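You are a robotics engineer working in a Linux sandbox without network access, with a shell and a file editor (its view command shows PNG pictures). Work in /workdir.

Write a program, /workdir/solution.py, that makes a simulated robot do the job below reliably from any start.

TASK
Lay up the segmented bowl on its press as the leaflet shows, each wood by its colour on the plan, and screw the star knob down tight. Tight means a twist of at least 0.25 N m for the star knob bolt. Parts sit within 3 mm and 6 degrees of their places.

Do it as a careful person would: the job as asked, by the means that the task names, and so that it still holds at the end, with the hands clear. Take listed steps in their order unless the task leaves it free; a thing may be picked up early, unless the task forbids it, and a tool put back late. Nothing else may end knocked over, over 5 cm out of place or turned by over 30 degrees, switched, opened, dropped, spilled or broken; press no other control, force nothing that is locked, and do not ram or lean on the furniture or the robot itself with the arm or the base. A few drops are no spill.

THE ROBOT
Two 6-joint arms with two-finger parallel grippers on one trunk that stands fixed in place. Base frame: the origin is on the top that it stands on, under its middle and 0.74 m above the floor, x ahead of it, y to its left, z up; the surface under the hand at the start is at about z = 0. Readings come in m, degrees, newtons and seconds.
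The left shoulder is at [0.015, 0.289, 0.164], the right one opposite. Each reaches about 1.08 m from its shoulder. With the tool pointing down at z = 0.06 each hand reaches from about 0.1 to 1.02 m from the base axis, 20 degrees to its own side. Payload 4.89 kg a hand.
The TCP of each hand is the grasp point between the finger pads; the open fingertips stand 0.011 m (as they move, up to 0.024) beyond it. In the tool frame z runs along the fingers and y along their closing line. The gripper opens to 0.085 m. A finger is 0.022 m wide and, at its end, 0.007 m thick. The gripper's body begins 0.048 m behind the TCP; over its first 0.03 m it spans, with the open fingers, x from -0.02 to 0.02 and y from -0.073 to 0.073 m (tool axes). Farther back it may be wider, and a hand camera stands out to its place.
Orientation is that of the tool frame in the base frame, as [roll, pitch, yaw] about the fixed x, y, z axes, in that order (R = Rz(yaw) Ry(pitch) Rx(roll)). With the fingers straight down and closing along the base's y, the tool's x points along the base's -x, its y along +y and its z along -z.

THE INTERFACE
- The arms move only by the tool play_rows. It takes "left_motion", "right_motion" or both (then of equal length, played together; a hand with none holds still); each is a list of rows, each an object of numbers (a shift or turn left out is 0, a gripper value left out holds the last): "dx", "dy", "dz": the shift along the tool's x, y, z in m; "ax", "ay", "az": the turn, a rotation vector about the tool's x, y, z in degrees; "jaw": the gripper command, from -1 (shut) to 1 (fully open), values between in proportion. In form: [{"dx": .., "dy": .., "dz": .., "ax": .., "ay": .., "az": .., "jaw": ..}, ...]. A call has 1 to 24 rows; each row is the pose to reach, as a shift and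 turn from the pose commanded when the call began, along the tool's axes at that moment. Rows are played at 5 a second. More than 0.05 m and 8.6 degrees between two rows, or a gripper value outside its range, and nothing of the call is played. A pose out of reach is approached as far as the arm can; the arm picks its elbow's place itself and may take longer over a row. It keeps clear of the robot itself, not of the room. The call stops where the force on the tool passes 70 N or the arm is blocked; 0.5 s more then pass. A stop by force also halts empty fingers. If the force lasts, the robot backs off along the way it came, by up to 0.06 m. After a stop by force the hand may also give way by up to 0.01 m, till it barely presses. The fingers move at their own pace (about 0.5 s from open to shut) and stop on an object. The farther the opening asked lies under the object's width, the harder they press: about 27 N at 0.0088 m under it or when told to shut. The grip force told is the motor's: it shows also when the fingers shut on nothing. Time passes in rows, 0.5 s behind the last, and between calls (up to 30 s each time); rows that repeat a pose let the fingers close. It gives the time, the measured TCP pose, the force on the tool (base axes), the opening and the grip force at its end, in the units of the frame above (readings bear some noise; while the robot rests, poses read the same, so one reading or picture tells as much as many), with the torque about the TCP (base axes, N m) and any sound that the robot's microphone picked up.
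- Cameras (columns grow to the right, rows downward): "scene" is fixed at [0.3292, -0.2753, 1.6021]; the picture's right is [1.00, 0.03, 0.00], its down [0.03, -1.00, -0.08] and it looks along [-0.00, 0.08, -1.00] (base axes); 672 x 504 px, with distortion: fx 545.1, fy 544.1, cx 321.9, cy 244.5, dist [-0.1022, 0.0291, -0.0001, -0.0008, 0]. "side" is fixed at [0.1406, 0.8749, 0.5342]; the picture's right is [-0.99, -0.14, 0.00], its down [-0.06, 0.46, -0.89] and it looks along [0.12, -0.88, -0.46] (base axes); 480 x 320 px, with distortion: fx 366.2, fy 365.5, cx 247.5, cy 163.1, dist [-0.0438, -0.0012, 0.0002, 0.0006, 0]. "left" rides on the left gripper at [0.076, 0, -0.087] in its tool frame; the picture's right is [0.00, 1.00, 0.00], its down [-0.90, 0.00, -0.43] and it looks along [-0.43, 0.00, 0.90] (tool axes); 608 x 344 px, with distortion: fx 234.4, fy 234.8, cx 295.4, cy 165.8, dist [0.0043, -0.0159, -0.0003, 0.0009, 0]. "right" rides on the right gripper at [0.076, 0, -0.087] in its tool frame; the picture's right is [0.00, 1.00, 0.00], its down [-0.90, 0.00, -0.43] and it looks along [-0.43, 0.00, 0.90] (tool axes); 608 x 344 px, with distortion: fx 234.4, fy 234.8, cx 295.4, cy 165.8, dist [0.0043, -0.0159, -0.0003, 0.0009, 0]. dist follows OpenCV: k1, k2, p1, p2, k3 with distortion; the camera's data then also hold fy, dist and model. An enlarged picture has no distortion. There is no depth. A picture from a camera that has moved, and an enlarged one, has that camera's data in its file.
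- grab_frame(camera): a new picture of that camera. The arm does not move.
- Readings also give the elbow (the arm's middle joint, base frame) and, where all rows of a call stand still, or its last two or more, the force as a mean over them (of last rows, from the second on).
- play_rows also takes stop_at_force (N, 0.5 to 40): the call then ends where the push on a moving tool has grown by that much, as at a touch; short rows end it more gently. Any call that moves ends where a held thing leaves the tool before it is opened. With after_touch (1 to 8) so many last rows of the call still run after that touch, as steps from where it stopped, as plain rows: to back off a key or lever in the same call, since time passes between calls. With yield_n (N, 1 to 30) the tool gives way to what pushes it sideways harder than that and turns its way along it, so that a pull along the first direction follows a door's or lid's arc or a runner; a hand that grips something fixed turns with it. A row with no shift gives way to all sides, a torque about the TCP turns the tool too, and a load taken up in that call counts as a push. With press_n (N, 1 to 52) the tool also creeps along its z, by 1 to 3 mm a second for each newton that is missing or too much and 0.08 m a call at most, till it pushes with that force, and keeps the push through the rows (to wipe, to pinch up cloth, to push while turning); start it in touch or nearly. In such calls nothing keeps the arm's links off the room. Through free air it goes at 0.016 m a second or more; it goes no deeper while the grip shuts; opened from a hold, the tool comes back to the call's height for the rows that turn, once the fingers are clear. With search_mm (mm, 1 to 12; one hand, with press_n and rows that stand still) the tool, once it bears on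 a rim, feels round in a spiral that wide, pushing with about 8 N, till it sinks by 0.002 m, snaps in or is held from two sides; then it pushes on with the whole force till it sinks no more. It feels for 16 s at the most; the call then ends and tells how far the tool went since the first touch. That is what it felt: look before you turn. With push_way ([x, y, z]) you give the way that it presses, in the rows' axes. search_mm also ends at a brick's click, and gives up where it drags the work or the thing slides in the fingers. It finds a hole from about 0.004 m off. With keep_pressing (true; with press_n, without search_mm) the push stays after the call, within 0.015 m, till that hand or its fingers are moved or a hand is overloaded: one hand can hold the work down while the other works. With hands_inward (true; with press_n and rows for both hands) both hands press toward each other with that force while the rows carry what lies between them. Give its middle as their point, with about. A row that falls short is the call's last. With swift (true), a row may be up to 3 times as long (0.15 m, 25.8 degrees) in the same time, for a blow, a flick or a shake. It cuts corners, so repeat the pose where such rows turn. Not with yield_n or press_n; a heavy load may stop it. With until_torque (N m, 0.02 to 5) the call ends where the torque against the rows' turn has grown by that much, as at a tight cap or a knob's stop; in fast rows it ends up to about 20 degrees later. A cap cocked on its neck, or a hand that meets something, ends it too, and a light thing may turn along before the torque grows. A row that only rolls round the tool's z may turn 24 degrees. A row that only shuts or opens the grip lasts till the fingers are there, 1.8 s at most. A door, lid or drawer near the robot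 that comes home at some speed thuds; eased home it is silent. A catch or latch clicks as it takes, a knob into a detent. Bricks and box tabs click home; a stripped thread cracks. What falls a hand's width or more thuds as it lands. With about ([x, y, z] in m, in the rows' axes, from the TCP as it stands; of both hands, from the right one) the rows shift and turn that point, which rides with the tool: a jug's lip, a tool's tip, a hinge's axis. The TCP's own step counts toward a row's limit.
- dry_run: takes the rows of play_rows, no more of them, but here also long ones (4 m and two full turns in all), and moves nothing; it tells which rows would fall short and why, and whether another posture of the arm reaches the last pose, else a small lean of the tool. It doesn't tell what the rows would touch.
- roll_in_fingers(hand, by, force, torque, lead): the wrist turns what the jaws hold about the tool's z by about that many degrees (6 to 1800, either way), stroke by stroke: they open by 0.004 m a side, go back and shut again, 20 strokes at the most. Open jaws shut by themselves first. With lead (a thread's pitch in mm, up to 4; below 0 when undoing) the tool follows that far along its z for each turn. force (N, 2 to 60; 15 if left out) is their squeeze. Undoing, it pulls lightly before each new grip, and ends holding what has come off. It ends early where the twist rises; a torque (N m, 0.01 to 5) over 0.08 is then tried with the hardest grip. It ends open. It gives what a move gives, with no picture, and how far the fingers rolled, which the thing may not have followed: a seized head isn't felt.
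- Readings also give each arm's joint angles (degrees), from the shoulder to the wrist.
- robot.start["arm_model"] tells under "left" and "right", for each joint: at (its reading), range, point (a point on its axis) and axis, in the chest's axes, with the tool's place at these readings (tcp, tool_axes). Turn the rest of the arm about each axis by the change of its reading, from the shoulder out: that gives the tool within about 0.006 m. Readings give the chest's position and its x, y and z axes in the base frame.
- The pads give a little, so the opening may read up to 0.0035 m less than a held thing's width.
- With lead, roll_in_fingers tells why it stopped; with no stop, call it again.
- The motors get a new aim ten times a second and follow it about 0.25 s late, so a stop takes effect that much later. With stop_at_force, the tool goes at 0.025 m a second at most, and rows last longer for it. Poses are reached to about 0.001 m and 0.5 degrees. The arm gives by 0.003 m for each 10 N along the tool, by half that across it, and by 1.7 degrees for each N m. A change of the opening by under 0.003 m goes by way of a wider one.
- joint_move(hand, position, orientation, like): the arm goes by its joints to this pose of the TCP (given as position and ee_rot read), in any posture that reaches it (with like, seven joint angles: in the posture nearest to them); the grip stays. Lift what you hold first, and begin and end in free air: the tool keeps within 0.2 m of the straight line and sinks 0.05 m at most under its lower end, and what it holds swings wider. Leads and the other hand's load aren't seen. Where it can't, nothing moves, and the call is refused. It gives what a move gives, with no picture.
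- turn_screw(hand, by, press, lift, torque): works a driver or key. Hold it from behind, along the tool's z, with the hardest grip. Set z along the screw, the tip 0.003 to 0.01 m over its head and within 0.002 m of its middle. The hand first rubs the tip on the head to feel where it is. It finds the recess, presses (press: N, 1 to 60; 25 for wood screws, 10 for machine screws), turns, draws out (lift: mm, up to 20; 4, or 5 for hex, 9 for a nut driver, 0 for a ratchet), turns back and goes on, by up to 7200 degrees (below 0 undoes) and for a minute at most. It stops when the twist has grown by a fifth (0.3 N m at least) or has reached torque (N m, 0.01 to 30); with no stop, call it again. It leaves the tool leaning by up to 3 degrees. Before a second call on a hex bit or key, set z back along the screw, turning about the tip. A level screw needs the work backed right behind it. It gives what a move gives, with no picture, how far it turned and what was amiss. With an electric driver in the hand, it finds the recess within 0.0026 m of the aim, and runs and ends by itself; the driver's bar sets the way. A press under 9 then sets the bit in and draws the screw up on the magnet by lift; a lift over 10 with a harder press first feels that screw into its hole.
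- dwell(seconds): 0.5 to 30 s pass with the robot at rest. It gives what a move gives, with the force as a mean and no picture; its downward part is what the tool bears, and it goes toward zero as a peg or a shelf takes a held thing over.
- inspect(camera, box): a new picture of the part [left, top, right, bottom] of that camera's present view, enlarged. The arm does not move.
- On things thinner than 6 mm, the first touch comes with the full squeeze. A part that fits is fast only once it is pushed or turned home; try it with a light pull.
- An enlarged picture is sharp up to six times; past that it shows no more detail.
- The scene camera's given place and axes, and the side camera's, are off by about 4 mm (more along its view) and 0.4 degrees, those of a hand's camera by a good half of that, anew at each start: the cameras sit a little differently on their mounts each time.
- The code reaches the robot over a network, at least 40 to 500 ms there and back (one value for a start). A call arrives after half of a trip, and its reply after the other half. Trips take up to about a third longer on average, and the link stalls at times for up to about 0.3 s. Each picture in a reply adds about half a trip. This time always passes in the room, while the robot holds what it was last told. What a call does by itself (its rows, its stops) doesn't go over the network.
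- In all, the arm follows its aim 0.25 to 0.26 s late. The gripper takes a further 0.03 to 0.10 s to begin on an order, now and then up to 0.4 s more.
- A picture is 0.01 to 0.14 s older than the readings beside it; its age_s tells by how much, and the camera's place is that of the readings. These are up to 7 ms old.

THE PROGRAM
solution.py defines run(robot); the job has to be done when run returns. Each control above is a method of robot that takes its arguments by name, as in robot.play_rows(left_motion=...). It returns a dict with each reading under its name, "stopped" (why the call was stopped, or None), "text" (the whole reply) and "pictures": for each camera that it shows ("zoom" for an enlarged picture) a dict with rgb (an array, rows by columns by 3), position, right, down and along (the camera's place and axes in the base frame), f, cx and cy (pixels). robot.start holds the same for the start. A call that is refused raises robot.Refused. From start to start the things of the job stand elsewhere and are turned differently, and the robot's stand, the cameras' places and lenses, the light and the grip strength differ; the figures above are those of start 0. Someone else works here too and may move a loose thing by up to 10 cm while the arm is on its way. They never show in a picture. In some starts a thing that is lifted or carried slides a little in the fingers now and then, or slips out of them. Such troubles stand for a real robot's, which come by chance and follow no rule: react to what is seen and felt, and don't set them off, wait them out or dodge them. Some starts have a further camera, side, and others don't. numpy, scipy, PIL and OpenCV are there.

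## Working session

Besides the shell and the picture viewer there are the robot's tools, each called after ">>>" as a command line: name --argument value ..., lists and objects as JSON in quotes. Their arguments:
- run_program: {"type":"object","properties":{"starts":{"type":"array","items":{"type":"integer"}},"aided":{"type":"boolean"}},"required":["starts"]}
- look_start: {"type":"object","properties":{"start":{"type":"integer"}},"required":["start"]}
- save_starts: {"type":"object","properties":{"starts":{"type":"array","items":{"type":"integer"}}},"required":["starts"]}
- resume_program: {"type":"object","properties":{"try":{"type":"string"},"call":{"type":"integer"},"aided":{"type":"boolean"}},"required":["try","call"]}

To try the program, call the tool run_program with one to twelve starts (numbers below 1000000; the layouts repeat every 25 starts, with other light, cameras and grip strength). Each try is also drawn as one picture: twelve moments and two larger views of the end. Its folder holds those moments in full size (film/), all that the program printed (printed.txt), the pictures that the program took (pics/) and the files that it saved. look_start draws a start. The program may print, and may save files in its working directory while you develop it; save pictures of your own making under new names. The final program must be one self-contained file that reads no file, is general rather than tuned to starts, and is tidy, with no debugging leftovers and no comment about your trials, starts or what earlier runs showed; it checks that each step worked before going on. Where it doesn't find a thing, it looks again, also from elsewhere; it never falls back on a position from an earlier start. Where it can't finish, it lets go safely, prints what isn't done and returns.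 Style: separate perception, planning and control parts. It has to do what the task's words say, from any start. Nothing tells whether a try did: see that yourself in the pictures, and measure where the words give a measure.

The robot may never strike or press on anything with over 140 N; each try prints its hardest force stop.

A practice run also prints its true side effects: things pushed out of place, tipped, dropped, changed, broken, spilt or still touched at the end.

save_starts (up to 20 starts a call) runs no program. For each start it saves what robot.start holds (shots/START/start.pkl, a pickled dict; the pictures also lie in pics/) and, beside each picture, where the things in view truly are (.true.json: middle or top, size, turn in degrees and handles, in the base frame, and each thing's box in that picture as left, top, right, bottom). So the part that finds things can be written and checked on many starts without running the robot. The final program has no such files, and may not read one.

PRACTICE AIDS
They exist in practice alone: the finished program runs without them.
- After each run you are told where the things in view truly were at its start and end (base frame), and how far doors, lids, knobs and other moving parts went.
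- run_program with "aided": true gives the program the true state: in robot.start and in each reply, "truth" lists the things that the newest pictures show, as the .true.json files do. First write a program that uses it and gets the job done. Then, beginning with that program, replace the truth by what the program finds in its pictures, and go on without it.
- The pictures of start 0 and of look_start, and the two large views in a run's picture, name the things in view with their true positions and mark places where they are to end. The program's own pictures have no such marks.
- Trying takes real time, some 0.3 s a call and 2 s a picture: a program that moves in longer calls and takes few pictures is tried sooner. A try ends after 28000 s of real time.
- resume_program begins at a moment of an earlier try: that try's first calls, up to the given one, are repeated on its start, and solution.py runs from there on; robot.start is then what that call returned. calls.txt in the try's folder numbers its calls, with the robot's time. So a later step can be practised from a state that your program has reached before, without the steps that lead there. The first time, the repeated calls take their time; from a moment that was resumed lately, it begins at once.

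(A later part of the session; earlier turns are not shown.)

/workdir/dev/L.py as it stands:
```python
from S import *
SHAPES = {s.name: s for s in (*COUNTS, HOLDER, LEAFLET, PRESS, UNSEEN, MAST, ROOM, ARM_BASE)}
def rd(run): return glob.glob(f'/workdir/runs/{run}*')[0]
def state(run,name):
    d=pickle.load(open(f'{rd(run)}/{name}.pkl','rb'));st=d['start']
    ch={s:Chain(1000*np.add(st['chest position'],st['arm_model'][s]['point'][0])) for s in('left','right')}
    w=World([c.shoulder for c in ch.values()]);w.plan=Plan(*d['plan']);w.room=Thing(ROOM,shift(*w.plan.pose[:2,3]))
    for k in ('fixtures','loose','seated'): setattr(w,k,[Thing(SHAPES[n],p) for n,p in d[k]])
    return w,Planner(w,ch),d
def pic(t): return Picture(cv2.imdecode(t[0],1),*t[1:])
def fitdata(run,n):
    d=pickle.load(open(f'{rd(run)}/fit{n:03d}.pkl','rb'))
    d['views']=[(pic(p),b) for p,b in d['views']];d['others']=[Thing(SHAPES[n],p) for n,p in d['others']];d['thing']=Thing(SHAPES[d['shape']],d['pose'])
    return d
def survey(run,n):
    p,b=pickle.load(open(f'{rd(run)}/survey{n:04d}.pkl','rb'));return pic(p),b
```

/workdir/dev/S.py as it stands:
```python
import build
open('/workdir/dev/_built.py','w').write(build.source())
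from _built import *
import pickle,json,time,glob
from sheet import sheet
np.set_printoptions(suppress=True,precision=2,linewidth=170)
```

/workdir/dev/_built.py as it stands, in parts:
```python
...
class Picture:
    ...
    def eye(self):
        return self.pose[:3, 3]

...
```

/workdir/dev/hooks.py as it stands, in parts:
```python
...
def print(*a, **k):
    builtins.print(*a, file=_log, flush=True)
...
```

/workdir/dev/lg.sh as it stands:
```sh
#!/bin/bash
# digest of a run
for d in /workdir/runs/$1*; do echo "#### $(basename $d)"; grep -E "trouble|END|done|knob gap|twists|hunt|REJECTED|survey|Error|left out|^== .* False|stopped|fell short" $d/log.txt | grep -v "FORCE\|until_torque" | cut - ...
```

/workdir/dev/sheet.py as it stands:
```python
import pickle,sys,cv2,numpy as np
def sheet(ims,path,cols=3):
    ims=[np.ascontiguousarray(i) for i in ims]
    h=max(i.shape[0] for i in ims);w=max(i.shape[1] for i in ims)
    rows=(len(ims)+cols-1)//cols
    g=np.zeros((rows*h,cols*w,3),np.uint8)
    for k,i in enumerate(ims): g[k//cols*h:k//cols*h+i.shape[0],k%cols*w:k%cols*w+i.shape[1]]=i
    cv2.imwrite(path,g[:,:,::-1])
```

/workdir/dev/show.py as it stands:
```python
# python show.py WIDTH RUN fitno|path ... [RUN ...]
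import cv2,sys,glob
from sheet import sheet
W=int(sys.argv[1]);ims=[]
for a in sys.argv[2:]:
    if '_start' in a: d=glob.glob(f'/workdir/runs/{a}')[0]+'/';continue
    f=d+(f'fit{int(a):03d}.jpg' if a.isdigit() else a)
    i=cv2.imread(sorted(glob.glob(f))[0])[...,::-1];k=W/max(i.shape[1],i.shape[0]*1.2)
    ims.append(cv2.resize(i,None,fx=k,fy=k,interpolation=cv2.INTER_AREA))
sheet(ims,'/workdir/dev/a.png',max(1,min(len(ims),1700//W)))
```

```bash
cd /workdir; cat src/32_transfer.py src/10_models.py
```

```text
HOVER, LEAST_ROOM, EASY = 70.0, 1.0, 10.0


@dataclass(eq=False)
class Transfer:
    """A thing, the grip and arm that take it, the gap beside each open finger, and where it goes."""
    side: str
    thing: Thing
    grip: Grip
    gap: float
    cost: float
    target: np.ndarray = None

    @property
    def opening(self):
        return min(FULL_OPENING, self.grip.width + 2 * self.gap)


def waiting_height(shape):
    """How far above its seat a part waits before it goes down."""
    return SHAFT_LENGTH + 20 if shape is BOLT else 45.0


def tightness(room):
    return 8 / (np.maximum(room, 0) + 0.5)


def by_cost(option):
    return option.cost


class Planner:
    """Chooses arms, grips and places. The arm that does not work is taken to be parked."""

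    def __init__(self, world, chains):
        self.world, self.chains = world, chains
        self.failed = []

    def space(self, side, opening, without=None, held=None, other_arm=None):
        """The room of an arm; held is the pose in the tool frame of the thing left out."""
        if other_arm is None:
            other_arm = arm_balls(next(chain for name, chain in self.chains.items() if name != side), PARKED, FULL_OPENING)
        load = np.zeros((0, 3)) if held is None else carry(held, without.shape.skin)
        return Space(self.chains[side], self.world.things(without), other_arm, opening, load)

    def way_in(self, side, tools, opening, without):
        """The least room for the open hand on its way along the tool to each pose."""
        space, room = self.space(side, opening, without), np.full(len(tools), 40.0)
        for back in (0, 12, 28, 48, HOVER):
            alive = room > 0
            room[alive] = np.minimum(room[alive], space.room_along(tools[alive] @ shift(z=-back)))
        return room

    def holds(self, side, thing, grips):
        """The grips with which an arm can take a thing as it lies."""
        options = []
        for width in {grip.width for grip in grips}:
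            chosen = [grip for grip in grips if grip.width == width and (thing.pose @ grip.tool)[2, 2] < -0.4]
            tools = np.reshape([thing.pose @ grip.tool for grip in chosen], (-1, 4, 4))
            shut = self.space(side, width, thing).room_along(tools)
            gaps = np.array([6.0, 4.5, 3.0])
            rooms = np.array([np.minimum(shut, self.way_in(side, tools, width + 2 * gap, thing)) for gap in gaps])
            costs = tightness(rooms) + tightness(gaps)[:, None]
            for index, (grip, tool) in enumerate(zip(chosen, tools)):
                best = np.argmin(costs[:, index])
                if rooms[best, index] > LEAST_ROOM:
                    tries = sum(name == side and max(apart(tool, other)) < 12 for name, other in self.failed)
                    cost = costs[best, index] + grip.cost + 0.02 * lean(tool @ DOWN) + 6 * tries
                    options.append(Transfer(side, thing, grip, gaps[best], cost))
        return options

    def deliveries(self, hold, targets):
        """A hold completed by each of the targets at which the arm can set the thing down."""
        side, thing, grip = hold.side, hold.thing, hold.grip
        targets = np.array([target for target in targets if (target @ grip.tool)[2, 2] < -0.15]).reshape(-1, 4, 4)
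        tools, chain = targets @ grip.tool, self.chains[side]
        room = self.way_in(side, tools, grip.width + 8, thing)
        loaded = self.space(side, grip.width, thing, inverse(grip.tool))
        alive = room > LEAST_ROOM
        room[alive] = np.minimum(room[alive], loaded.room_along(shift(z=waiting_height(thing.shape)) @ tools[alive]))
        joints, start = chain.joints(tools), chain.joints(thing.pose @ grip.tool)
        slack = np.min(np.minimum(joints - JOINT_LOW, JOINT_HIGH - joints), 1)
        costs = hold.cost + tightness(room) + tightness(slack) + 0.004 * np.abs(joints - start).sum(1)
        return [Transfer(side, thing, grip, hold.gap, cost + 0.02 * lean(tool @ DOWN), target)
                for target, tool, cost, free in zip(targets, tools, costs, room) if free > LEAST_ROOM]

    def onto_press(self, things, working):
        """The best way to take one of some things of a kind straight to a seat, or None."""
        options = []
        for side, thing in itertools.product(self.chains, things):
            holds = self.holds(side, thing, [grip for grip in thing.shape.grips if grip.exact])
            for hold in sorted(holds, key=by_cost)[:12]:
                options += self.deliveries(hold, self.world.seats(thing.shape))
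        return min(options, key=lambda option: option.cost + 2.5 * (option.side != working), default=None)

    def free_places(self, thing):
        """Places on the table with room for a thing and a hand round it, the nearest first."""
        places = np.array([(x, y, 12.0) for x in range(240, 580, 30) for y in range(-510, 460, 30)])
        room = np.min([other.distance(places) for other in self.world.things(thing)], 0) - thing.shape.reach
        costs = length(places - thing.centre) + 6 * np.maximum(45 - room, 0)
        return [places[index] * (1, 1, 0) for index in np.argsort(costs) if room[index] > 8]

    def onto_table(self, thing, holds, rest):
        """For holds of a thing, the ways to set it down in a rest on a free place, best first."""
        holds = [hold for hold in holds if (rest @ hold.grip.tool)[2, 2] < -0.4][:16]
        options = []
        for rank, place in enumerate(self.free_places(thing)[:18:3]):
            targets = [frame(place) @ turn("z", yaw) @ shift(*-carry(rest, thing.shape.centre)[:2]) @ rest
                       for yaw in range(0, 360, 30)]
            options += [replace(option, cost=option.cost + 0.5 * rank)
                        for hold in holds for option in self.deliveries(hold, targets)]
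        return sorted(options, key=by_cost)

    def _cost_from(self, option):
        """What it would cost to take a thing to the press from where an option sets it down."""
        thing, pose = option.thing, option.thing.pose
        thing.pose = option.target
        onward = self.onto_press([thing], option.side)
        thing.pose = pose
        return math.inf if onward is None else onward.cost

    def aside(self, thing, needed):
        """The best way to move a thing to a free place: if it is needed, so that it can go on from there.

        One that lies upside down is given a quarter turn first.
        """
        holds = sorted((hold for side in self.chains for hold in self.holds(side, thing, thing.shape.grips)), key=by_cost)
        options = self.onto_table(thing, holds, thing.shape.rests[0])
        if not options and (lean(thing.pose) > 100 or not needed):
            options, needed = self.onto_table(thing, holds, thing.shape.rests[-1]), False
        if not needed:
            return min(options, key=by_cost, default=None)
        judged = []
        for option in options[:80:4]:
            judged.append(replace(option, cost=max(option.cost, self._cost_from(option))))
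            if judged[-1].cost < max(EASY, option.cost + 1):
                break
        return min((option for option in judged if option.cost < math.inf), key=by_cost, default=None)

    def blockers(self, things):
        """The parts without which one of some things could be taken."""
        loose, found = self.world.loose, []
        for thing in things:
            for other in self.world.near(thing, 90):
                if other in loose and other.shape in COUNTS:
                    self.world.loose = [kept for kept in loose if kept is not other]
                    if any(self.holds(side, thing, thing.shape.grips) for side in self.chains):
                        found.append(other)
                    self.world.loose = loose
        return found

    def next_transfer(self, shape, working):
        """The next step towards seating a part of a kind, and whether it ends at the seat.

        A part that has come to lie on the press goes first.
        """
        astray = [thing for thing in self.world.loose if self.world.over_press(thing) and thing.shape in COUNTS]
        if astray and astray[0].shape is not shape and (clearing := self.aside(astray[0], False)):
            return clearing, False
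        things = [thing for thing in astray if thing.shape is shape]
        things = things or [thing for thing in self.world.loose if thing.shape is shape]
        if not things:
            raise Trouble(f"no {shape.name} is in sight")
        direct = self.onto_press(things, working)
        if direct is not None and direct.cost < EASY:
            return direct, True
        detour = min(filter(None, (self.aside(thing, True) for thing in things)), key=by_cost, default=None)
        if direct is not None and (detour is None or direct.cost < detour.cost + 3):
            return direct, True
        for other in self.blockers(things) if detour is None else ():
            detour = detour or self.aside(other, False)
        if detour is None:
            raise Trouble(f"there is no way to take the {shape.name}")
        return detour, False

    def round_about(self, side, place, distance, tilts, other_arm=None):
        """Free tool poses at a distance from a place, from which an arm's camera sees it."""
        tools = np.array([frame(place) @ turn("z", yaw) @ turn("y", tilt) @ DOWN @ shift(z=-distance)
                          for tilt in tilts for yaw in range(0, 360, 15)])
        return tools[self.space(side, FULL_OPENING, other_arm=other_arm).room_along(tools) > TRAVEL_MARGIN]

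    def viewpoints(self, place, distance, count):
        """An arm, and tool poses from which its camera sees a place from different sides."""
        free = {side: self.round_about(side, place, distance, (0, -15, 15)) for side in self.chains}
        side = max(free, key=lambda name: len(free[name]))
        eyes, chosen = (free[side] @ CAMERA_MOUNT)[:, :3, 3], []
        while len(chosen) < min(count, len(eyes)):
            chosen.append(np.argmax(length(eyes[:, None] - eyes[chosen]).min(1, initial=1e3)))
        return side, free[side][chosen]

    def crosswise(self, side, place, way, other_arm):
        """Tool poses from which an arm's camera sees a place as nearly as it can along a line; best first."""
        tools = np.vstack([self.round_about(side, place, distance, (-15, -30, -45), other_arm) for distance in (140, 190)])
        rays = (tools @ CAMERA_MOUNT)[:, :3, 3] - place
        return tools[np.argsort(-np.abs(rays @ way) / length(rays) ** 1.5)]


# ======================================================================================
# Models: the parts, the fixtures and the hand
# ======================================================================================

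PLAN_HEIGHT, DISC_HEIGHT, PRESS_RADIUS = 18.0, 32.0, 126.0
INNER_FIELDS, OUTER_FIELDS, HALF_FIELD = (77.0, 99.0), (102.0, 119.5), 20.16
SEGMENT_HEIGHT, DOWEL_HEIGHT, DOWEL_RADIUS = 22.0, 9.0, 3.0
SHORT_RADIUS, LONG_RADIUS = 58.0, 70.0
RING_HEIGHT, RING_BORE, RING_RADIUS, RING_HOLES = 12.0, 63.5, 93.0, 78.0
SPIGOT_HEIGHT, PLATE_TOP, RECESS_FLOOR, BOSS_TOP = 6.5, 15.5, 32.5, 36.5
WASHER_HEIGHT = 12.7
SHAFT_LENGTH, COLLAR_HEIGHT, KNOB_TOP, KNOB_RADIUS = 104.0, 8.0, 26.0, 26.3
THREAD_PITCH, THREAD_TRAVEL = 1.5, 8.0
FULL_OPENING = 85.0


def circle(centre, radius, count, start=0.0, end=360.0):
    """Points of a level circle, each with its tangent."""
    angles = start + (np.arange(count) + 0.5) / count * (end - start)
    return np.c_[np.asarray(centre, float) + radius * heading(angles), heading(angles + 90)]


def line(start, end, spacing=3.0):
    """Points of a straight edge, each with its tangent."""
    start, end = np.asarray(start, float), np.asarray(end, float)
    count = max(2, round(length(end - start) / spacing))
    points = spaced(start, end, count + 2)[1:-1]
    return np.c_[points, np.tile(unit(end - start), (count, 1))]


def fingertip(opening):
    """How far the fingertips stand beyond the TCP."""
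    return np.interp(opening, [0, 28, 45, 60, 85], [24.0, 23.7, 21.9, 19.0, 10.6])


@dataclass(eq=False)
class Grip:
    """A way to hold a part. An exact grip lines the part up well enough to fit it."""
    tool: np.ndarray
    width: float
    cost: float
    exact: bool


def grips_round(axes, width, depths, cost=0.0, exact=lambda angle: False, angles=range(0, 360, 15)):
    """Grips that close along the y axis of axes and come from all round it, at angle 0 from +z."""
    return [Grip(axes @ turn("y", angle) @ DOWN @ turn("z", flip) @ shift(z=depth - fingertip(width)),
                 width, cost + 0.3 * rank, exact(angle))
            for angle in angles for flip in (0, 180) for rank, depth in enumerate(depths)]


@dataclass(eq=False)
class Shape:
    """What is known of a kind of thing, in its own frame.

    edges holds points with tangents; rods holds (x, y, bottom, top, radius) of upright round
    pieces, whose outline depends on the view. rests are poses in which it lies on the table, the
    usual one first; there it looks the same again after a turn by period. A reversible thing is
    the same upside down. Its heart is the middle of its bulk. least_support is the share of its
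    edges that a picture has to bear out.
    """
    name: str
    colour: str
    solids: list
    edges: np.ndarray = field(default_factory=lambda: np.zeros((0, 6)))
    rods: list = field(default_factory=list)
    grips: list = field(default_factory=list)
    rests: list = field(default_factory=lambda: [np.eye(4)])
    period: float = 360.0
    reversible: bool = False
    heart: tuple = None
    least_support: float = 0.68

    def __post_init__(self):
        self.corners = np.vstack([solid.corners for solid in self.solids])
        self.centre = (self.corners.min(0) + self.corners.max(0)) / 2
        self.heart = self.centre if self.heart is None else np.asarray(self.heart, float)
        self.reach = length(self.corners - self.centre).max()
        axes = [spaced((x, y, bottom), (x, y, top), 12) for x, y, bottom, top, _ in self.rods]
        self.skin = np.vstack([self.corners, self.edges[::2, :3], *axes])

    def distance(self, points):
        return np.min([solid.distance(points) for solid in self.solids], 0)

    @cached_property
    def surface(self):
        """Points spread evenly over it, and their normals."""
        points = np.random.default_rng(0).uniform(self.corners.min(0) - 1, self.corners.max(0) + 1, (40000, 3))
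        points = points[np.abs(self.distance(points)) < 0.6][:260]
        slopes = [self.distance(points + step) - self.distance(points - step) for step in 0.1 * np.eye(3)]
        return points, unit(np.transpose(slopes))


@dataclass(eq=False)
class Thing:
    shape: Shape
    pose: np.ndarray

    @property
    def centre(self):
        return carry(self.pose, self.shape.centre)

    @property
    def corners(self):
        return carry(self.pose, self.shape.corners)

    def distance(self, points):
        return self.shape.distance(carry(inverse(self.pose), points))

    @property
    def at_ease(self):
        """Whether it lies on the table in its usual way."""
        rest = self.shape.rests[0]
        return abs(lean(self.pose) - lean(rest)) < 6 and abs(self.pose[2, 3] - rest[2, 3]) < 5

    def sits_at(self, seat):
        """Whether it is in its place; the bolt may still stand on its thread."""
        x, y, z = self.pose[:3, 3] - seat[:3, 3]
        angle = apart(self.pose, seat)[1] if self.shape in (*SEGMENTS, RING) else lean(self.pose)
        return math.hypot(x, y, max(0.0, z - THREAD_TRAVEL) if self.shape is BOLT else z) < 2.8 and angle < 4

    def tidied(self):
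        """The same thing, described with its z axis upward and its y axis level where its symmetry allows."""
        pose = self.pose
        if self.shape.reversible and lean(pose) > 90:
            pose = pose @ shift(z=2 * self.shape.centre[2]) @ turn("y", 180)
        if self.shape in (PLATE, WASHER, BOLT) and lean(pose) > 3:
            pose = pose @ turn("z", bearing(-pose[2, :2]))
        return Thing(self.shape, pose)


def segment_shape(name, colour, outer, inner, width, hole, dowels):
    top, half = SEGMENT_HEIGHT, width / 2
    outline = [(-inner / 2, -half), (inner / 2, -half), (outer / 2, half), (-outer / 2, half)]
    solids = [Solid(0, top, outline=outline)]
    solids += [Solid(top, top + DOWEL_HEIGHT, DOWEL_RADIUS, pose=shift(x, y)) for x, y in dowels]
    edges = []
    for first, second in zip(outline, outline[1:] + outline[:1]):
        edges += [line((*first, z), (*second, z)) for z in (0, top)] + [line((*first, 0), (*first, top))]
    edges += [circle((side * hole[0], hole[1], z), hole[2], 14) for side in (-1, 1) for z in (0, top)]
    edges += [circle((x, y, top + DOWEL_HEIGHT - 1), DOWEL_RADIUS - 0.3, 12) for x, y in dowels]
    rods = [(x, y, top + 1, top + DOWEL_HEIGHT - 2, DOWEL_RADIUS) for x, y in dowels]
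    grips = grips_round(shift(z=top / 2), width, (6, 2, -2), exact=lambda angle: angle == 0)
    grips += grips_round(flat(0, half - 5, top / 2, 90), outer, (6, 2), cost=2.0)
    # by the ends, as near to the outer face as the fingers get while it lies on that face
    grips += grips_round(flat(0, half - 10, 10, 90), outer - 1.5, (0,), cost=4.0, angles=(-45,))
    on_inner_face = shift(z=half) @ turn("x", 90)
    return Shape(name, colour, solids, np.vstack(edges), rods, grips, [np.eye(4), on_inner_face], reversible=not dowels)


def round_grips(width, tip_height, radius=0.0, angles=(0,), cost=0.0):
    """Grips from above on a round part, through its middle or on its band at a radius."""
    return [grip for yaw in range(0, 360 if radius else 180, 15)
            for grip in grips_round(turn("z", yaw) @ shift(0, radius, tip_height), width, (0,), cost,
                                    lambda angle: True, angles)]


def ring_shape():
    holes = RING_HOLES * heading(np.arange(0, 360, 90)) + RING_HEIGHT * UP
    solids = [Solid(0, RING_HEIGHT - 1, RING_RADIUS, RING_BORE), Solid(0, RING_HEIGHT, RING_RADIUS - 1, RING_BORE + 1)]
    edges = [circle((0, 0, RING_HEIGHT), RING_BORE + 1, 60), circle((0, 0, RING_HEIGHT - 1), RING_RADIUS, 90)]
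    edges += [circle(hole, 3.55, 20) for hole in holes]
    grips = round_grips(RING_RADIUS - RING_BORE, 2.5, (RING_RADIUS + RING_BORE) / 2)
    return Shape("rim ring", "brown", solids, np.vstack(edges), grips=grips, period=90, reversible=True,
                 least_support=0.58)


def plate_shape():
    solids = [Solid(SPIGOT_HEIGHT, PLATE_TOP - 1, 84.2), Solid(0, PLATE_TOP, 62, 6), Solid(0, BOSS_TOP - 1, 25, 17),
              Solid(0, BOSS_TOP, 24, 18), Solid(0, RECESS_FLOOR, 25, 7.3)]
    edges = [circle((0, 0, PLATE_TOP - 1), 84.2, 90), circle((0, 0, BOSS_TOP - 1), 25, 40),
             circle((0, 0, BOSS_TOP), 17.8, 40), circle((0, 0, RECESS_FLOOR - 1.5), 5.73, 20)]
    grips = round_grips(50, PLATE_TOP + 3) + round_grips(50, PLATE_TOP + 5, angles=(-15, 15), cost=1.0)
    grips += round_grips(50, PLATE_TOP + 7.5, angles=(-30, 30), cost=2.0)
    return Shape("pressure plate", "tan", solids, np.vstack(edges), grips=grips, period=0)


def washer_shape():
    solids = [Solid(1, WASHER_HEIGHT - 1, 16, 6.3), Solid(0, WASHER_HEIGHT, 15, 7.3)]
    edges = [circle((0, 0, z), radius, count)
             for face, bevel in ((0, 1), (WASHER_HEIGHT, WASHER_HEIGHT - 1))
             for z, radius, count in ((face, 15, 48), (bevel, 16, 48), (face, 7.3, 24), (bevel, 6.3, 24))]
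    above_boss = BOSS_TOP - RECESS_FLOOR + 1
    grips = round_grips(32, above_boss) + round_grips(32, above_boss + 2.8, angles=(-15, 15), cost=2.5)
    for yaw in range(0, 180, 30):
        grips += grips_round(flat(0, 0, WASHER_HEIGHT / 2, yaw), 32, (2, -2), 2.0, angles=(-45, -30, -15, 15, 30, 45))
    return Shape("washer", "grey", solids, np.vstack(edges), [(0, 0, 1, WASHER_HEIGHT - 1, 16)], grips, period=0,
                 reversible=True)


def bolt_shape():
    solids = [Solid(-SHAFT_LENGTH, 0, 4.6), Solid(0, COLLAR_HEIGHT, 11.5), Solid(COLLAR_HEIGHT, KNOB_TOP, 21.5),
              Solid(COLLAR_HEIGHT + 3, KNOB_TOP - 3, KNOB_RADIUS - 1)]
    edges = [circle((0, 0, -SHAFT_LENGTH), 4, 16), circle((0, 0, 0), 11.5, 24)]
    edges += [circle((0, 0, z), 21.5, 36) for z in (COLLAR_HEIGHT, KNOB_TOP)]
    rods = [(0, 0, -SHAFT_LENGTH + 2, -2, 4.6), (0, 0, 1, COLLAR_HEIGHT - 1, 11.5)]
    grips = grips_round(shift(z=(COLLAR_HEIGHT + KNOB_TOP) / 2), 2 * KNOB_RADIUS, (12, 7))
    for grip in grips:
        shaft = -grip.tool[2, :3]
        grip.exact = shaft[0] > 0.2 and shaft[2] > 0.2
        grip.cost += 5 * max(0.0, shaft[0] - 0.72)
    for below in (18, 35, 52, 70):
        grips += grips_round(shift(z=-below), 9.5, (6, 3), 1.5 + below / 30,
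                             angles=(*range(60, 121, 15), *range(240, 301, 15)))
    grips = [Grip(turn("z", roll) @ grip.tool, grip.width, grip.cost + 0.02 * abs(roll), grip.exact)
             for grip in grips for roll in (0, -20, 20, -35, 35)]
    lying = shift(z=21.8) @ turn("y", 80.5)
    return Shape("star knob bolt", "grey", solids, np.vstack(edges), rods, grips, [lying], heart=(0, 0, 15), least_support=0.54)


def leaflet_shape():
    """A sloping sheet on a stand; its frame lies in the middle of its lower edge."""
    slope = turn("y", 29)
    return Shape("leaflet", "mixed", [box((0, 6), (-212, 212), (0, 306), slope), box((60, 190), (-212, 212), (0, 100))],
                 heart=(60, 0, 105))


SHORT_DOWELS = [(-12.68, 5.75), (12.68, 5.75)]
SHORT_CREAM = segment_shape("short cream segment", "cream", 58.85, 35.5, 28, (8.45, -4.67, 3.35), SHORT_DOWELS)
SHORT_BROWN = segment_shape("short brown segment", "brown", 58.85, 35.5, 28, (8.45, -4.67, 3.35), SHORT_DOWELS)
LONG_RED = segment_shape("long red segment", "red", 69.3, 44.5, 30, (12.68, -6.25, 3.5), [(0, 8)])
LONG_CREAM = segment_shape("long cream segment", "cream", 69.3, 44.5, 30, (12.68, -6.25, 3.5), [])
SEGMENTS = (SHORT_CREAM, SHORT_BROWN, LONG_RED, LONG_CREAM)
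RING, PLATE, WASHER, BOLT, LEAFLET = ring_shape(), plate_shape(), washer_shape(), bolt_shape(), leaflet_shape()
PRESS = Shape("press", "mixed", [Solid(0, PLAN_HEIGHT, PRESS_RADIUS), Solid(PLAN_HEIGHT, DISC_HEIGHT, 68),
                               Solid(DISC_HEIGHT, DISC_HEIGHT + DOWEL_HEIGHT, 57, 51)], period=0)
DISC = Shape("base disc", "orange", PRESS.solids[1:2])
HOLDER = Shape("bolt holder", "tan", [Solid(0, 40, 38), Solid(40, 70, 32), Solid(70, 90, 24), Solid(90, 111, 18)], period=0)
MAST = Shape("mast", "grey", [Solid(0, 32, 52), Solid(0, 120, 28), box((-130, 74), (-27, 27), (82, 113)),
                               Solid(0, 650, 22, pose=shift(z=110) @ turn("y", -14)),
                               box((-260, -70), (-100, 100), (700, 900))])
ARM_BASE = Shape("arm base", "grey", [Solid(0, 100, 75), Solid(100, 230, 60)])
# The press stands in the middle of the bench, and the room is given in a level frame at the press.
BENCH = np.array([(-430.0, -645.0), (450.0, 645.0)])
ROOM = Shape("wall and next benches", "grey", [
    box((455, 600), (-1600, 1600), (0, 1500)),
    *(box(x_range, sorted((side * near, side * 1600)), (0, height)) for side in (-1, 1)
      for x_range, near, height in (((-450, 460), 830, 130), ((150, 460), 700, 310)))])

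CAMERA_MOUNT = frame((75.8, 0.1, -87.0), (turn("y", -25.5) @ turn("z", 90))[:3, :3])


def hand_balls(opening):
    """The gripper with its camera as rows of (x, y, z, radius) in the tool frame; fingers first."""
    tip, half = fingertip(opening), opening / 2
    finger = [(x, half + 3.5, tip - 3.5, 3.5) for x in (-7.5, 0, 7.5)]
    finger += [(x, half + 6.5, tip - back, 6.5) for x in (-5, 5) for back in (11, 20, 29)]
    finger += [(x, half + 13, tip - 40, 10) for x in (-5, 5)] + [(x, half + 22, tip - 52, 11) for x in (-9, 9)]
    finger += [(x, half / 2 + 37, tip / 2 - 70, 13) for x in (-6, 6)] + [(0, half / 4 + 42, -80, 19)]
    finger += [(x, 12 + (half + 2) * share, tip * share - 62 + 22 * share, 8) for x in (-12, 0, 12) for share in (0.2, 0.55)]
    body = [(0, 0, -100, 40), (0, 0, -130, 40), (83, 0, -97, 23), (55, 0, -112, 20), (-47, 0, -98, 17)]
    return np.array([(x, side * y, z, radius) for side in (-1, 1) for x, y, z, radius in finger] + body)
```

```bash
cd /workdir/dev; ./lg.sh 021_start28 220; tail -60 ../runs/021_start28/log.txt | cut -c1-200; python show.py 560 021_start28 100 101 102 103; ls ../runs/021_start28 | head -300 | tr '\n' ' '
```

```text
#### 021_start28
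   survey 15 missing [] low []
   survey 45 missing [] low []
   fit84 call428 rim ring sup 0.44 SEARCHED(0.41) REJECTED moved [-1.78 -2.57 -0.92 -4.12 -1.53 -0.99] at [ 332.69 -102.22   87.89]
trouble: the rim ring is not seen in the hand
   survey 448 missing [] low []
   hunt rim ring [292.71 252.96  14.  ] 3 (array([298.77, 177.71,   5.03]), 0.40259535804505386)
   [516 t=778.1] play_rows [11] {} -> stopped in row 1 (right hand): the held thing left the tool; the commanded pose is now the measured one
trouble: the right arm stopped on its way: stopped in row 1 (right hand): the held thing left the tool; the commanded pose is now the measured one
   survey 530 missing [] low []
   [544 t=830.1] play_rows [10] {} -> stopped in row 6 (left hand): the held thing left the tool; the commanded pose is now the measured one
trouble: the left arm stopped on its way: stopped in row 6 (left hand): the held thing left the tool; the commanded pose is now the measured one
   survey 557 missing ['washer'] low []
   fit101 call566 washer sup 0.77 ANYWHERE REJECTED moved [ -2.85   7.3  -14.68  26.21  48.06 -48.63] at [263.66  -2.92  19.32]
   hunt washer [266.52 -10.22  34.  ] 3 None
   fit102 call580 washer sup 0.45 ANYWHERE REJECTED moved [   3.44    1.99    0.17   92.98    8.56 -136.22] at [ 227.58 -122.36   34.17]
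   hunt washer [ 224.15 -124.35   34.  ] 3 None
   hunt washer [295.83   3.46  34.  ] 3 (array([288.44,   1.62,  18.43]), 53.96385511433961)
trouble: there is no way to take the washer
   survey 606 missing [] low []
trouble: there is no way to take the washer
   survey 615 missing [] low []
trouble: there is no way to take the washer
   survey 624 missing [] low []
trouble: there is no way to take the washer
   survey 633 missing [] low []
trouble: there is no way to take the washer
   survey 642 missing [] low []
trouble: there is no way to take the washer
   survey 651 missing [] low []
trouble: there is no way to take the washer
not done: 1 x washer not on the press
not done: 1 x star knob bolt not on the press
not done: the star knob is not tight
END real 1015 cpu 187
   fit93 call491 pressure plate sup 0.87  moved [-0.05  0.08  0.25  0.02  0.   -0.  ] at [ 275.75 -493.23    0.62]
   fit94 call498 pressure plate sup 0.78 SEARCHED(0.78) moved [ 0.83  0.27  0.74  0.27 -0.15  0.04] at [ 329.73 -100.49  127.51]
   fit95 call500 pressure plate sup 0.76 SEARCHED(0.76) moved [ 0.04 -0.01 -0.04  0.08  0.    0.02] at [ 329.3  -101.41   91.21]
   [504 t=762.0] play_rows [1] {'stop_at_force': 10} -> stopped in row 1 (right hand): FORCE
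lowered [ 1.28 -0.09 -0.1   0.09  0.09 -0.05]
   fit96 call507 pressure plate sup 0.84 SEARCHED(0.84) moved [-0.39  0.13 -0.27 -0.1  -0.02 -0.  ] at [330.   -99.32  81.24]
SEATED [ 0.9   0.04 -0.37 -0.01  0.07 -0.05]
-- transfer_next after call 507 t=764.2 real=698 cpu=81
== washer right True [107.32  71.51   0.  ] 6.0 6.5 0 32
   fit97 call509 washer sup 1.00  moved [-0.52 -1.33  0.65 -0.08 -0.06  0.  ] at [106.75  70.2    0.65]
   fit98 call512 washer sup 0.98  moved [ 0.07 -0.36 -0.17 -0.19  0.01  0.  ] at [106.81  69.83   0.49]
   [516 t=778.1] play_rows [11] {} -> stopped in row 1 (right hand): the held thing left the tool; the commanded pose is now the measured one
trouble: the right arm stopped on its way: stopped in row 1 (right hand): the held thing left the tool; the commanded pose is now the measured one
-- free_hand after call 516 t=778.1 real=708 cpu=83
   survey 530 missing [] low []
-- transfer_next after call 530 t=796.9 real=731 cpu=86
== washer left True [76.45 68.52  0.  ] 6.0 7.0 0 32
   fit99 call535 washer sup 0.99  moved [-0.47 -1.43  0.29  0.28 -0.44  0.  ] at [75.93 67.11  0.29]
   fit100 call538 washer sup 1.00  moved [ 0.53  0.07  0.68 -0.01  0.07 -0.  ] at [76.45 67.15  0.97]
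   [544 t=830.1] play_rows [10] {} -> stopped in row 6 (left hand): the held thing left the tool; the commanded pose is now the measured one
trouble: the left arm stopped on its way: stopped in row 6 (left hand): the held thing left the tool; the commanded pose is now the measured one
-- free_hand after call 544 t=830.1 real=750 cpu=88
   survey 557 missing ['washer'] low []
   fit101 call566 washer sup 0.77 ANYWHERE REJECTED moved [ -2.85   7.3  -14.68  26.21  48.06 -48.63] at [263.66  -2.92  19.32]
   hunt washer [266.52 -10.22  34.  ] 3 None
   fit102 call580 washer sup 0.45 ANYWHERE REJECTED moved [   3.44    1.99    0.17   92.98    8.56 -136.22] at [ 227.58 -122.36   34.17]
   hunt washer [ 224.15 -124.35   34.  ] 3 None
   fit103 call593 washer sup 0.93 ANYWHERE moved [ -9.28   2.94 -19.31  32.09  47.22 -63.02] at [286.55   6.4   14.69]
   hunt washer [295.83   3.46  34.  ] 3 (array([288.44,   1.62,  18.43]), 53.96385511433961)
-- transfer_next after call 593 t=1031.4 real=931 cpu=161
trouble: there is no way to take the washer
-- free_hand after call 593 t=1031.4 real=932 cpu=162
   survey 606 missing [] low []
-- transfer_next after call 606 t=1055.6 real=955 cpu=166
trouble: there is no way to take the washer
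-- free_hand after call 606 t=1055.6 real=956 cpu=166
   survey 615 missing [] low []
-- transfer_next after call 615 t=1055.6 real=967 cpu=169
trouble: there is no way to take the washer
-- free_hand after call 615 t=1055.6 real=968 cpu=170
   survey 624 missing [] low []
-- transfer_next after call 624 t=1055.6 real=980 cpu=174
trouble: there is no way to take the washer
-- free_hand after call 624 t=1055.6 real=981 cpu=174
   survey 633 missing [] low []
-- transfer_next after call 633 t=1055.6 real=992 cpu=178
trouble: there is no way to take the washer
-- free_hand after call 633 t=1055.6 real=992 cpu=179
   survey 642 missing [] low []
-- transfer_next after call 642 t=1055.6 real=1003 cpu=182
trouble: there is no way to take the washer
-- free_hand after call 642 t=1055.6 real=1003 cpu=183
   survey 651 missing [] low []
-- transfer_next after call 651 t=1055.6 real=1014 cpu=186
trouble: there is no way to take the washer
-- free_hand after call 651 t=1055.6 real=1015 cpu=187
not done: 1 x washer not on the press
not done: 1 x star knob bolt not on the press
not done: the star knob is not tight
END real 1015 cpu 187
calls.txt film film.png fit001.jpg fit001.pkl fit002.jpg fit002.pkl fit003.jpg fit003.pkl fit004.jpg fit004.pkl fit005.jpg fit005.pkl fit006.jpg fit006.pkl fit007.jpg fit007.pkl fit008.jpg fit008.pkl fit009.jpg fit009.pkl fit010.jpg fit010.pkl fit011.jpg fit011.pkl fit012.jpg fit012.pkl fit013.jpg fit013.pkl fit014.jpg fit014.pkl fit015.jpg fit015.pkl fit016.jpg fit016.pkl fit017.jpg fit017.pkl fit018.jpg fit018.pkl fit019.jpg fit019.pkl fit020.jpg fit020.pkl fit021.jpg fit021.pkl fit022.jpg fit022.pkl fit023.jpg fit023.pkl fit024.jpg fit024.pkl fit025.jpg fit025.pkl fit026.jpg fit026.pkl fit027.jpg fit027.pkl fit028.jpg fit028.pkl fit029.jpg fit029.pkl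 fit030.jpg fit030.pkl fit031.jpg fit031.pkl fit032.jpg fit032.pkl fit033.jpg fit033.pkl fit034.jpg fit034.pkl fit035.jpg fit035.pkl fit036.jpg fit036.pkl fit037.jpg fit037.pkl fit038.jpg fit038.pkl fit039.jpg fit039.pkl fit040.jpg fit040.pkl fit041.jpg fit041.pkl fit042.jpg fit042.pkl fit043.jpg fit043.pkl fit044.jpg fit044.pkl fit045.jpg fit045.pkl fit046.jpg fit046.pkl fit047.jpg fit047.pkl fit048.jpg fit048.pkl fit049.jpg fit049.pkl fit050.jpg fit050.pkl fit051.jpg fit051.pkl fit052.jpg fit052.pkl fit053.jpg fit053.pkl fit054.jpg fit054.pkl fit055.jpg fit055.pkl fit056.jpg fit056.pkl fit057.jpg fit057.pkl fit058.jpg fit058.pkl fit059.jpg fit059.pkl fit060.jpg fit060.pkl fit061.jpg fit061.pkl fit062.jpg fit062.pkl fit063.jpg fit063.pkl fit064.jpg fit064.pkl fit065.jpg fit065.pkl fit066.jpg fit066.pkl fit067.jpg fit067.pkl fit068.jpg fit068.pkl fit069.jpg fit069.pkl fit070.jpg fit070.pkl fit071.jpg fit071.pkl fit072.jpg fit072.pkl fit073.jpg fit073.pkl fit074.jpg fit074.pkl fit075.jpg fit075.pkl fit076.jpg fit076.pkl fit077.jpg fit077.pkl fit078.jpg fit078.pkl fit079.jpg fit079.pkl fit080.jpg fit080.pkl fit081.jpg fit081.pkl fit082.jpg fit082.pkl fit083.jpg fit083.pkl fit084.jpg fit084.pkl fit085.jpg fit085.pkl fit086.jpg fit086.pkl fit087.jpg fit087.pkl fit088.jpg fit088.pkl fit089.jpg fit089.pkl fit090.jpg fit090.pkl fit091.jpg fit091.pkl fit092.jpg fit092.pkl fit093.jpg fit093.pkl fit094.jpg fit094.pkl fit095.jpg fit095.pkl fit096.jpg fit096.pkl fit097.jpg fit097.pkl fit098.jpg fit098.pkl fit099.jpg fit099.pkl fit100.jpg fit100.pkl fit101.jpg fit101.pkl fit102.jpg fit102.pkl fit103.jpg fit103.pkl log.txt pics printed.txt solution.py state0045.pkl state0069.pkl state0091.pkl state0115.pkl state0147.pkl state0171.pkl state0190.pkl state0213.pkl state0236.pkl state0260.pkl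 state0283.pkl state0305.pkl state0329.pkl state0351.pkl state0371.pkl state0394.pkl state0415.pkl state0428.pkl state0460.pkl state0484.pkl state0507.pkl state0516.pkl state0530.pkl state0544.pkl state0593.pkl state0606.pkl state0615.pkl state0624.pkl state0633.pkl state0642.pkl state0651.pkl survey0015.jpg survey0015.pkl survey0045.jpg survey0045.pkl survey0448.jpg survey0448.pkl survey0530.jpg survey0530.pkl survey0557.jpg survey0557.pkl survey0606.jpg survey0606.pkl survey0615.jpg survey0615.pkl survey0624.jpg survey0624.pkl survey0633.jpg survey0633.pkl survey0642.jpg survey0642.pkl survey0651.jpg survey0651.pkl 
```

View /workdir/dev/a.png

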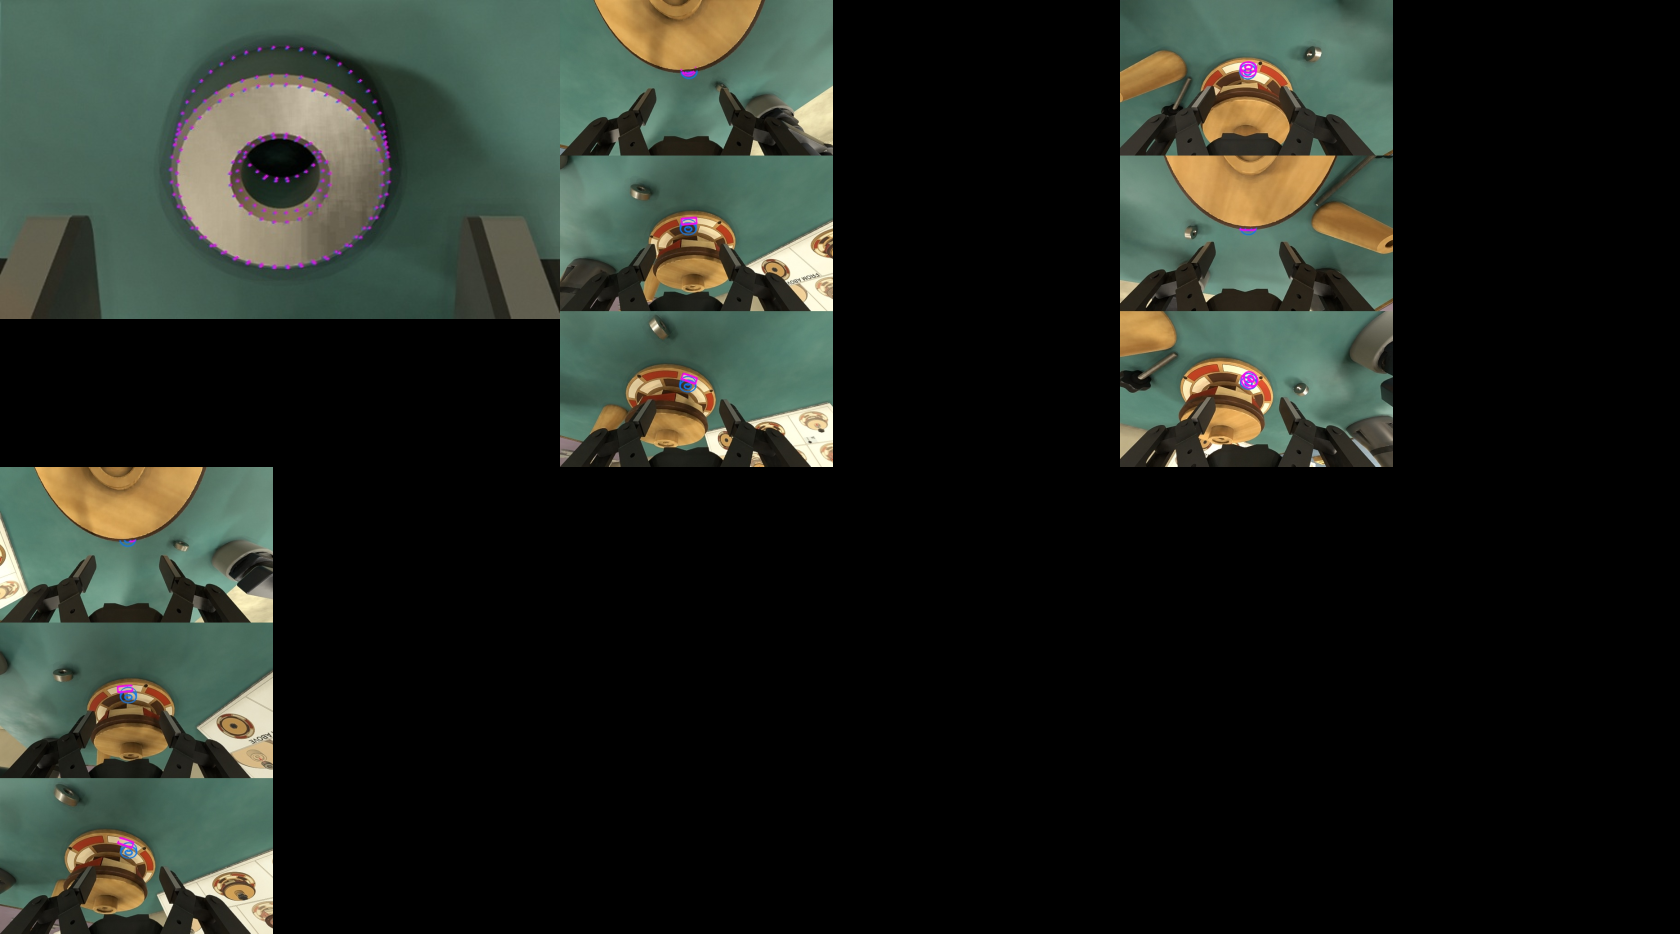

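```bash
cd /workdir/dev; cat > q12.py <<'E'
from L import *
from sheet import sheet
ims=[]
for n in (101,102,103):
    d=fitdata('021_start28',n)
    for p,b in d['views']:
        ims.append(p.rgb)
        print(n,p.eye.round(0))
sheet(ims,'a.png',3)
for n in (530,557,606,651):
    p,b=survey('021_start28',n); ims.append(p.rgb)
E
python q12.py; python show.py 560 021_start28 survey0557.jpg survey0606.jpg survey0651.jpg; cp a.png b.png; python q12.py >/dev/null; tail -5 ../runs/021_start28/printed.txt; sed -n 540,610p ../runs/021_start28/calls.txt | cut -c1-110
```

```text
101 [303. -75. 211.]
101 [209.  93. 183.]
101 [164.  53. 182.]
102 [ 151. -139.  208.]
102 [ 297. -108.  208.]
102 [ 140. -204.  184.]
103 [313. -72. 210.]
103 [267. 118. 182.]
103 [212.  89. 182.]
540 825.1 s play_rows
541 825.8 s play_rows
542 827.2 s play_rows
543 828.3 s play_rows
544 830.1 s play_rows
545 832.4 s play_rows
546 838.2 s play_rows
547 842.9 s play_rows
548 848.6 s play_rows
549 848.7 s inspect
550 848.7 s inspect
551 848.8 s inspect
552 848.9 s inspect
553 849.0 s inspect
554 849.0 s inspect
555 849.1 s inspect
556 849.2 s inspect
557 849.3 s inspect
558 858.9 s play_rows
559 863.8 s play_rows
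560 868.3 s play_rows
561 868.4 s inspect
562 873.2 s play_rows
563 876.3 s play_rows
564 876.4 s inspect
565 878.2 s play_rows
566 878.2 s inspect
567 912.5 s play_rows
568 918.0 s play_rows
569 923.5 s play_rows
570 928.5 s play_rows
571 933.4 s play_rows
572 938.3 s play_rows
573 940.5 s play_rows
574 940.5 s inspect
575 945.3 s play_rows
576 949.1 s play_rows
577 949.1 s inspect
578 954.0 s play_rows
579 958.1 s play_rows
580 958.1 s inspect
581 992.9 s play_rows
582 998.4 s play_rows
583 1003.9 s play_rows
584 1006.0 s play_rows
585 1011.7 s play_rows
586 1016.4 s play_rows
587 1021.9 s play_rows
588 1022.0 s inspect
589 1026.8 s play_rows
590 1029.6 s play_rows
591 1029.6 s inspect
592 1031.4 s play_rows
593 1031.5 s inspect
594 1041.0 s play_rows
595 1046.0 s play_rows
596 1050.9 s play_rows
597 1055.6 s play_rows
598 1055.7 s inspect
599 1055.7 s inspect
600 1055.8 s inspect
601 1055.9 s inspect
602 1056.0 s inspect
603 1056.0 s inspect
604 1056.1 s inspect
605 1056.2 s inspect
606 1056.2 s inspect
607 1060.4 s inspect
608 1060.5 s inspect
609 1060.6 s inspect
610 1060.6 s inspect
```

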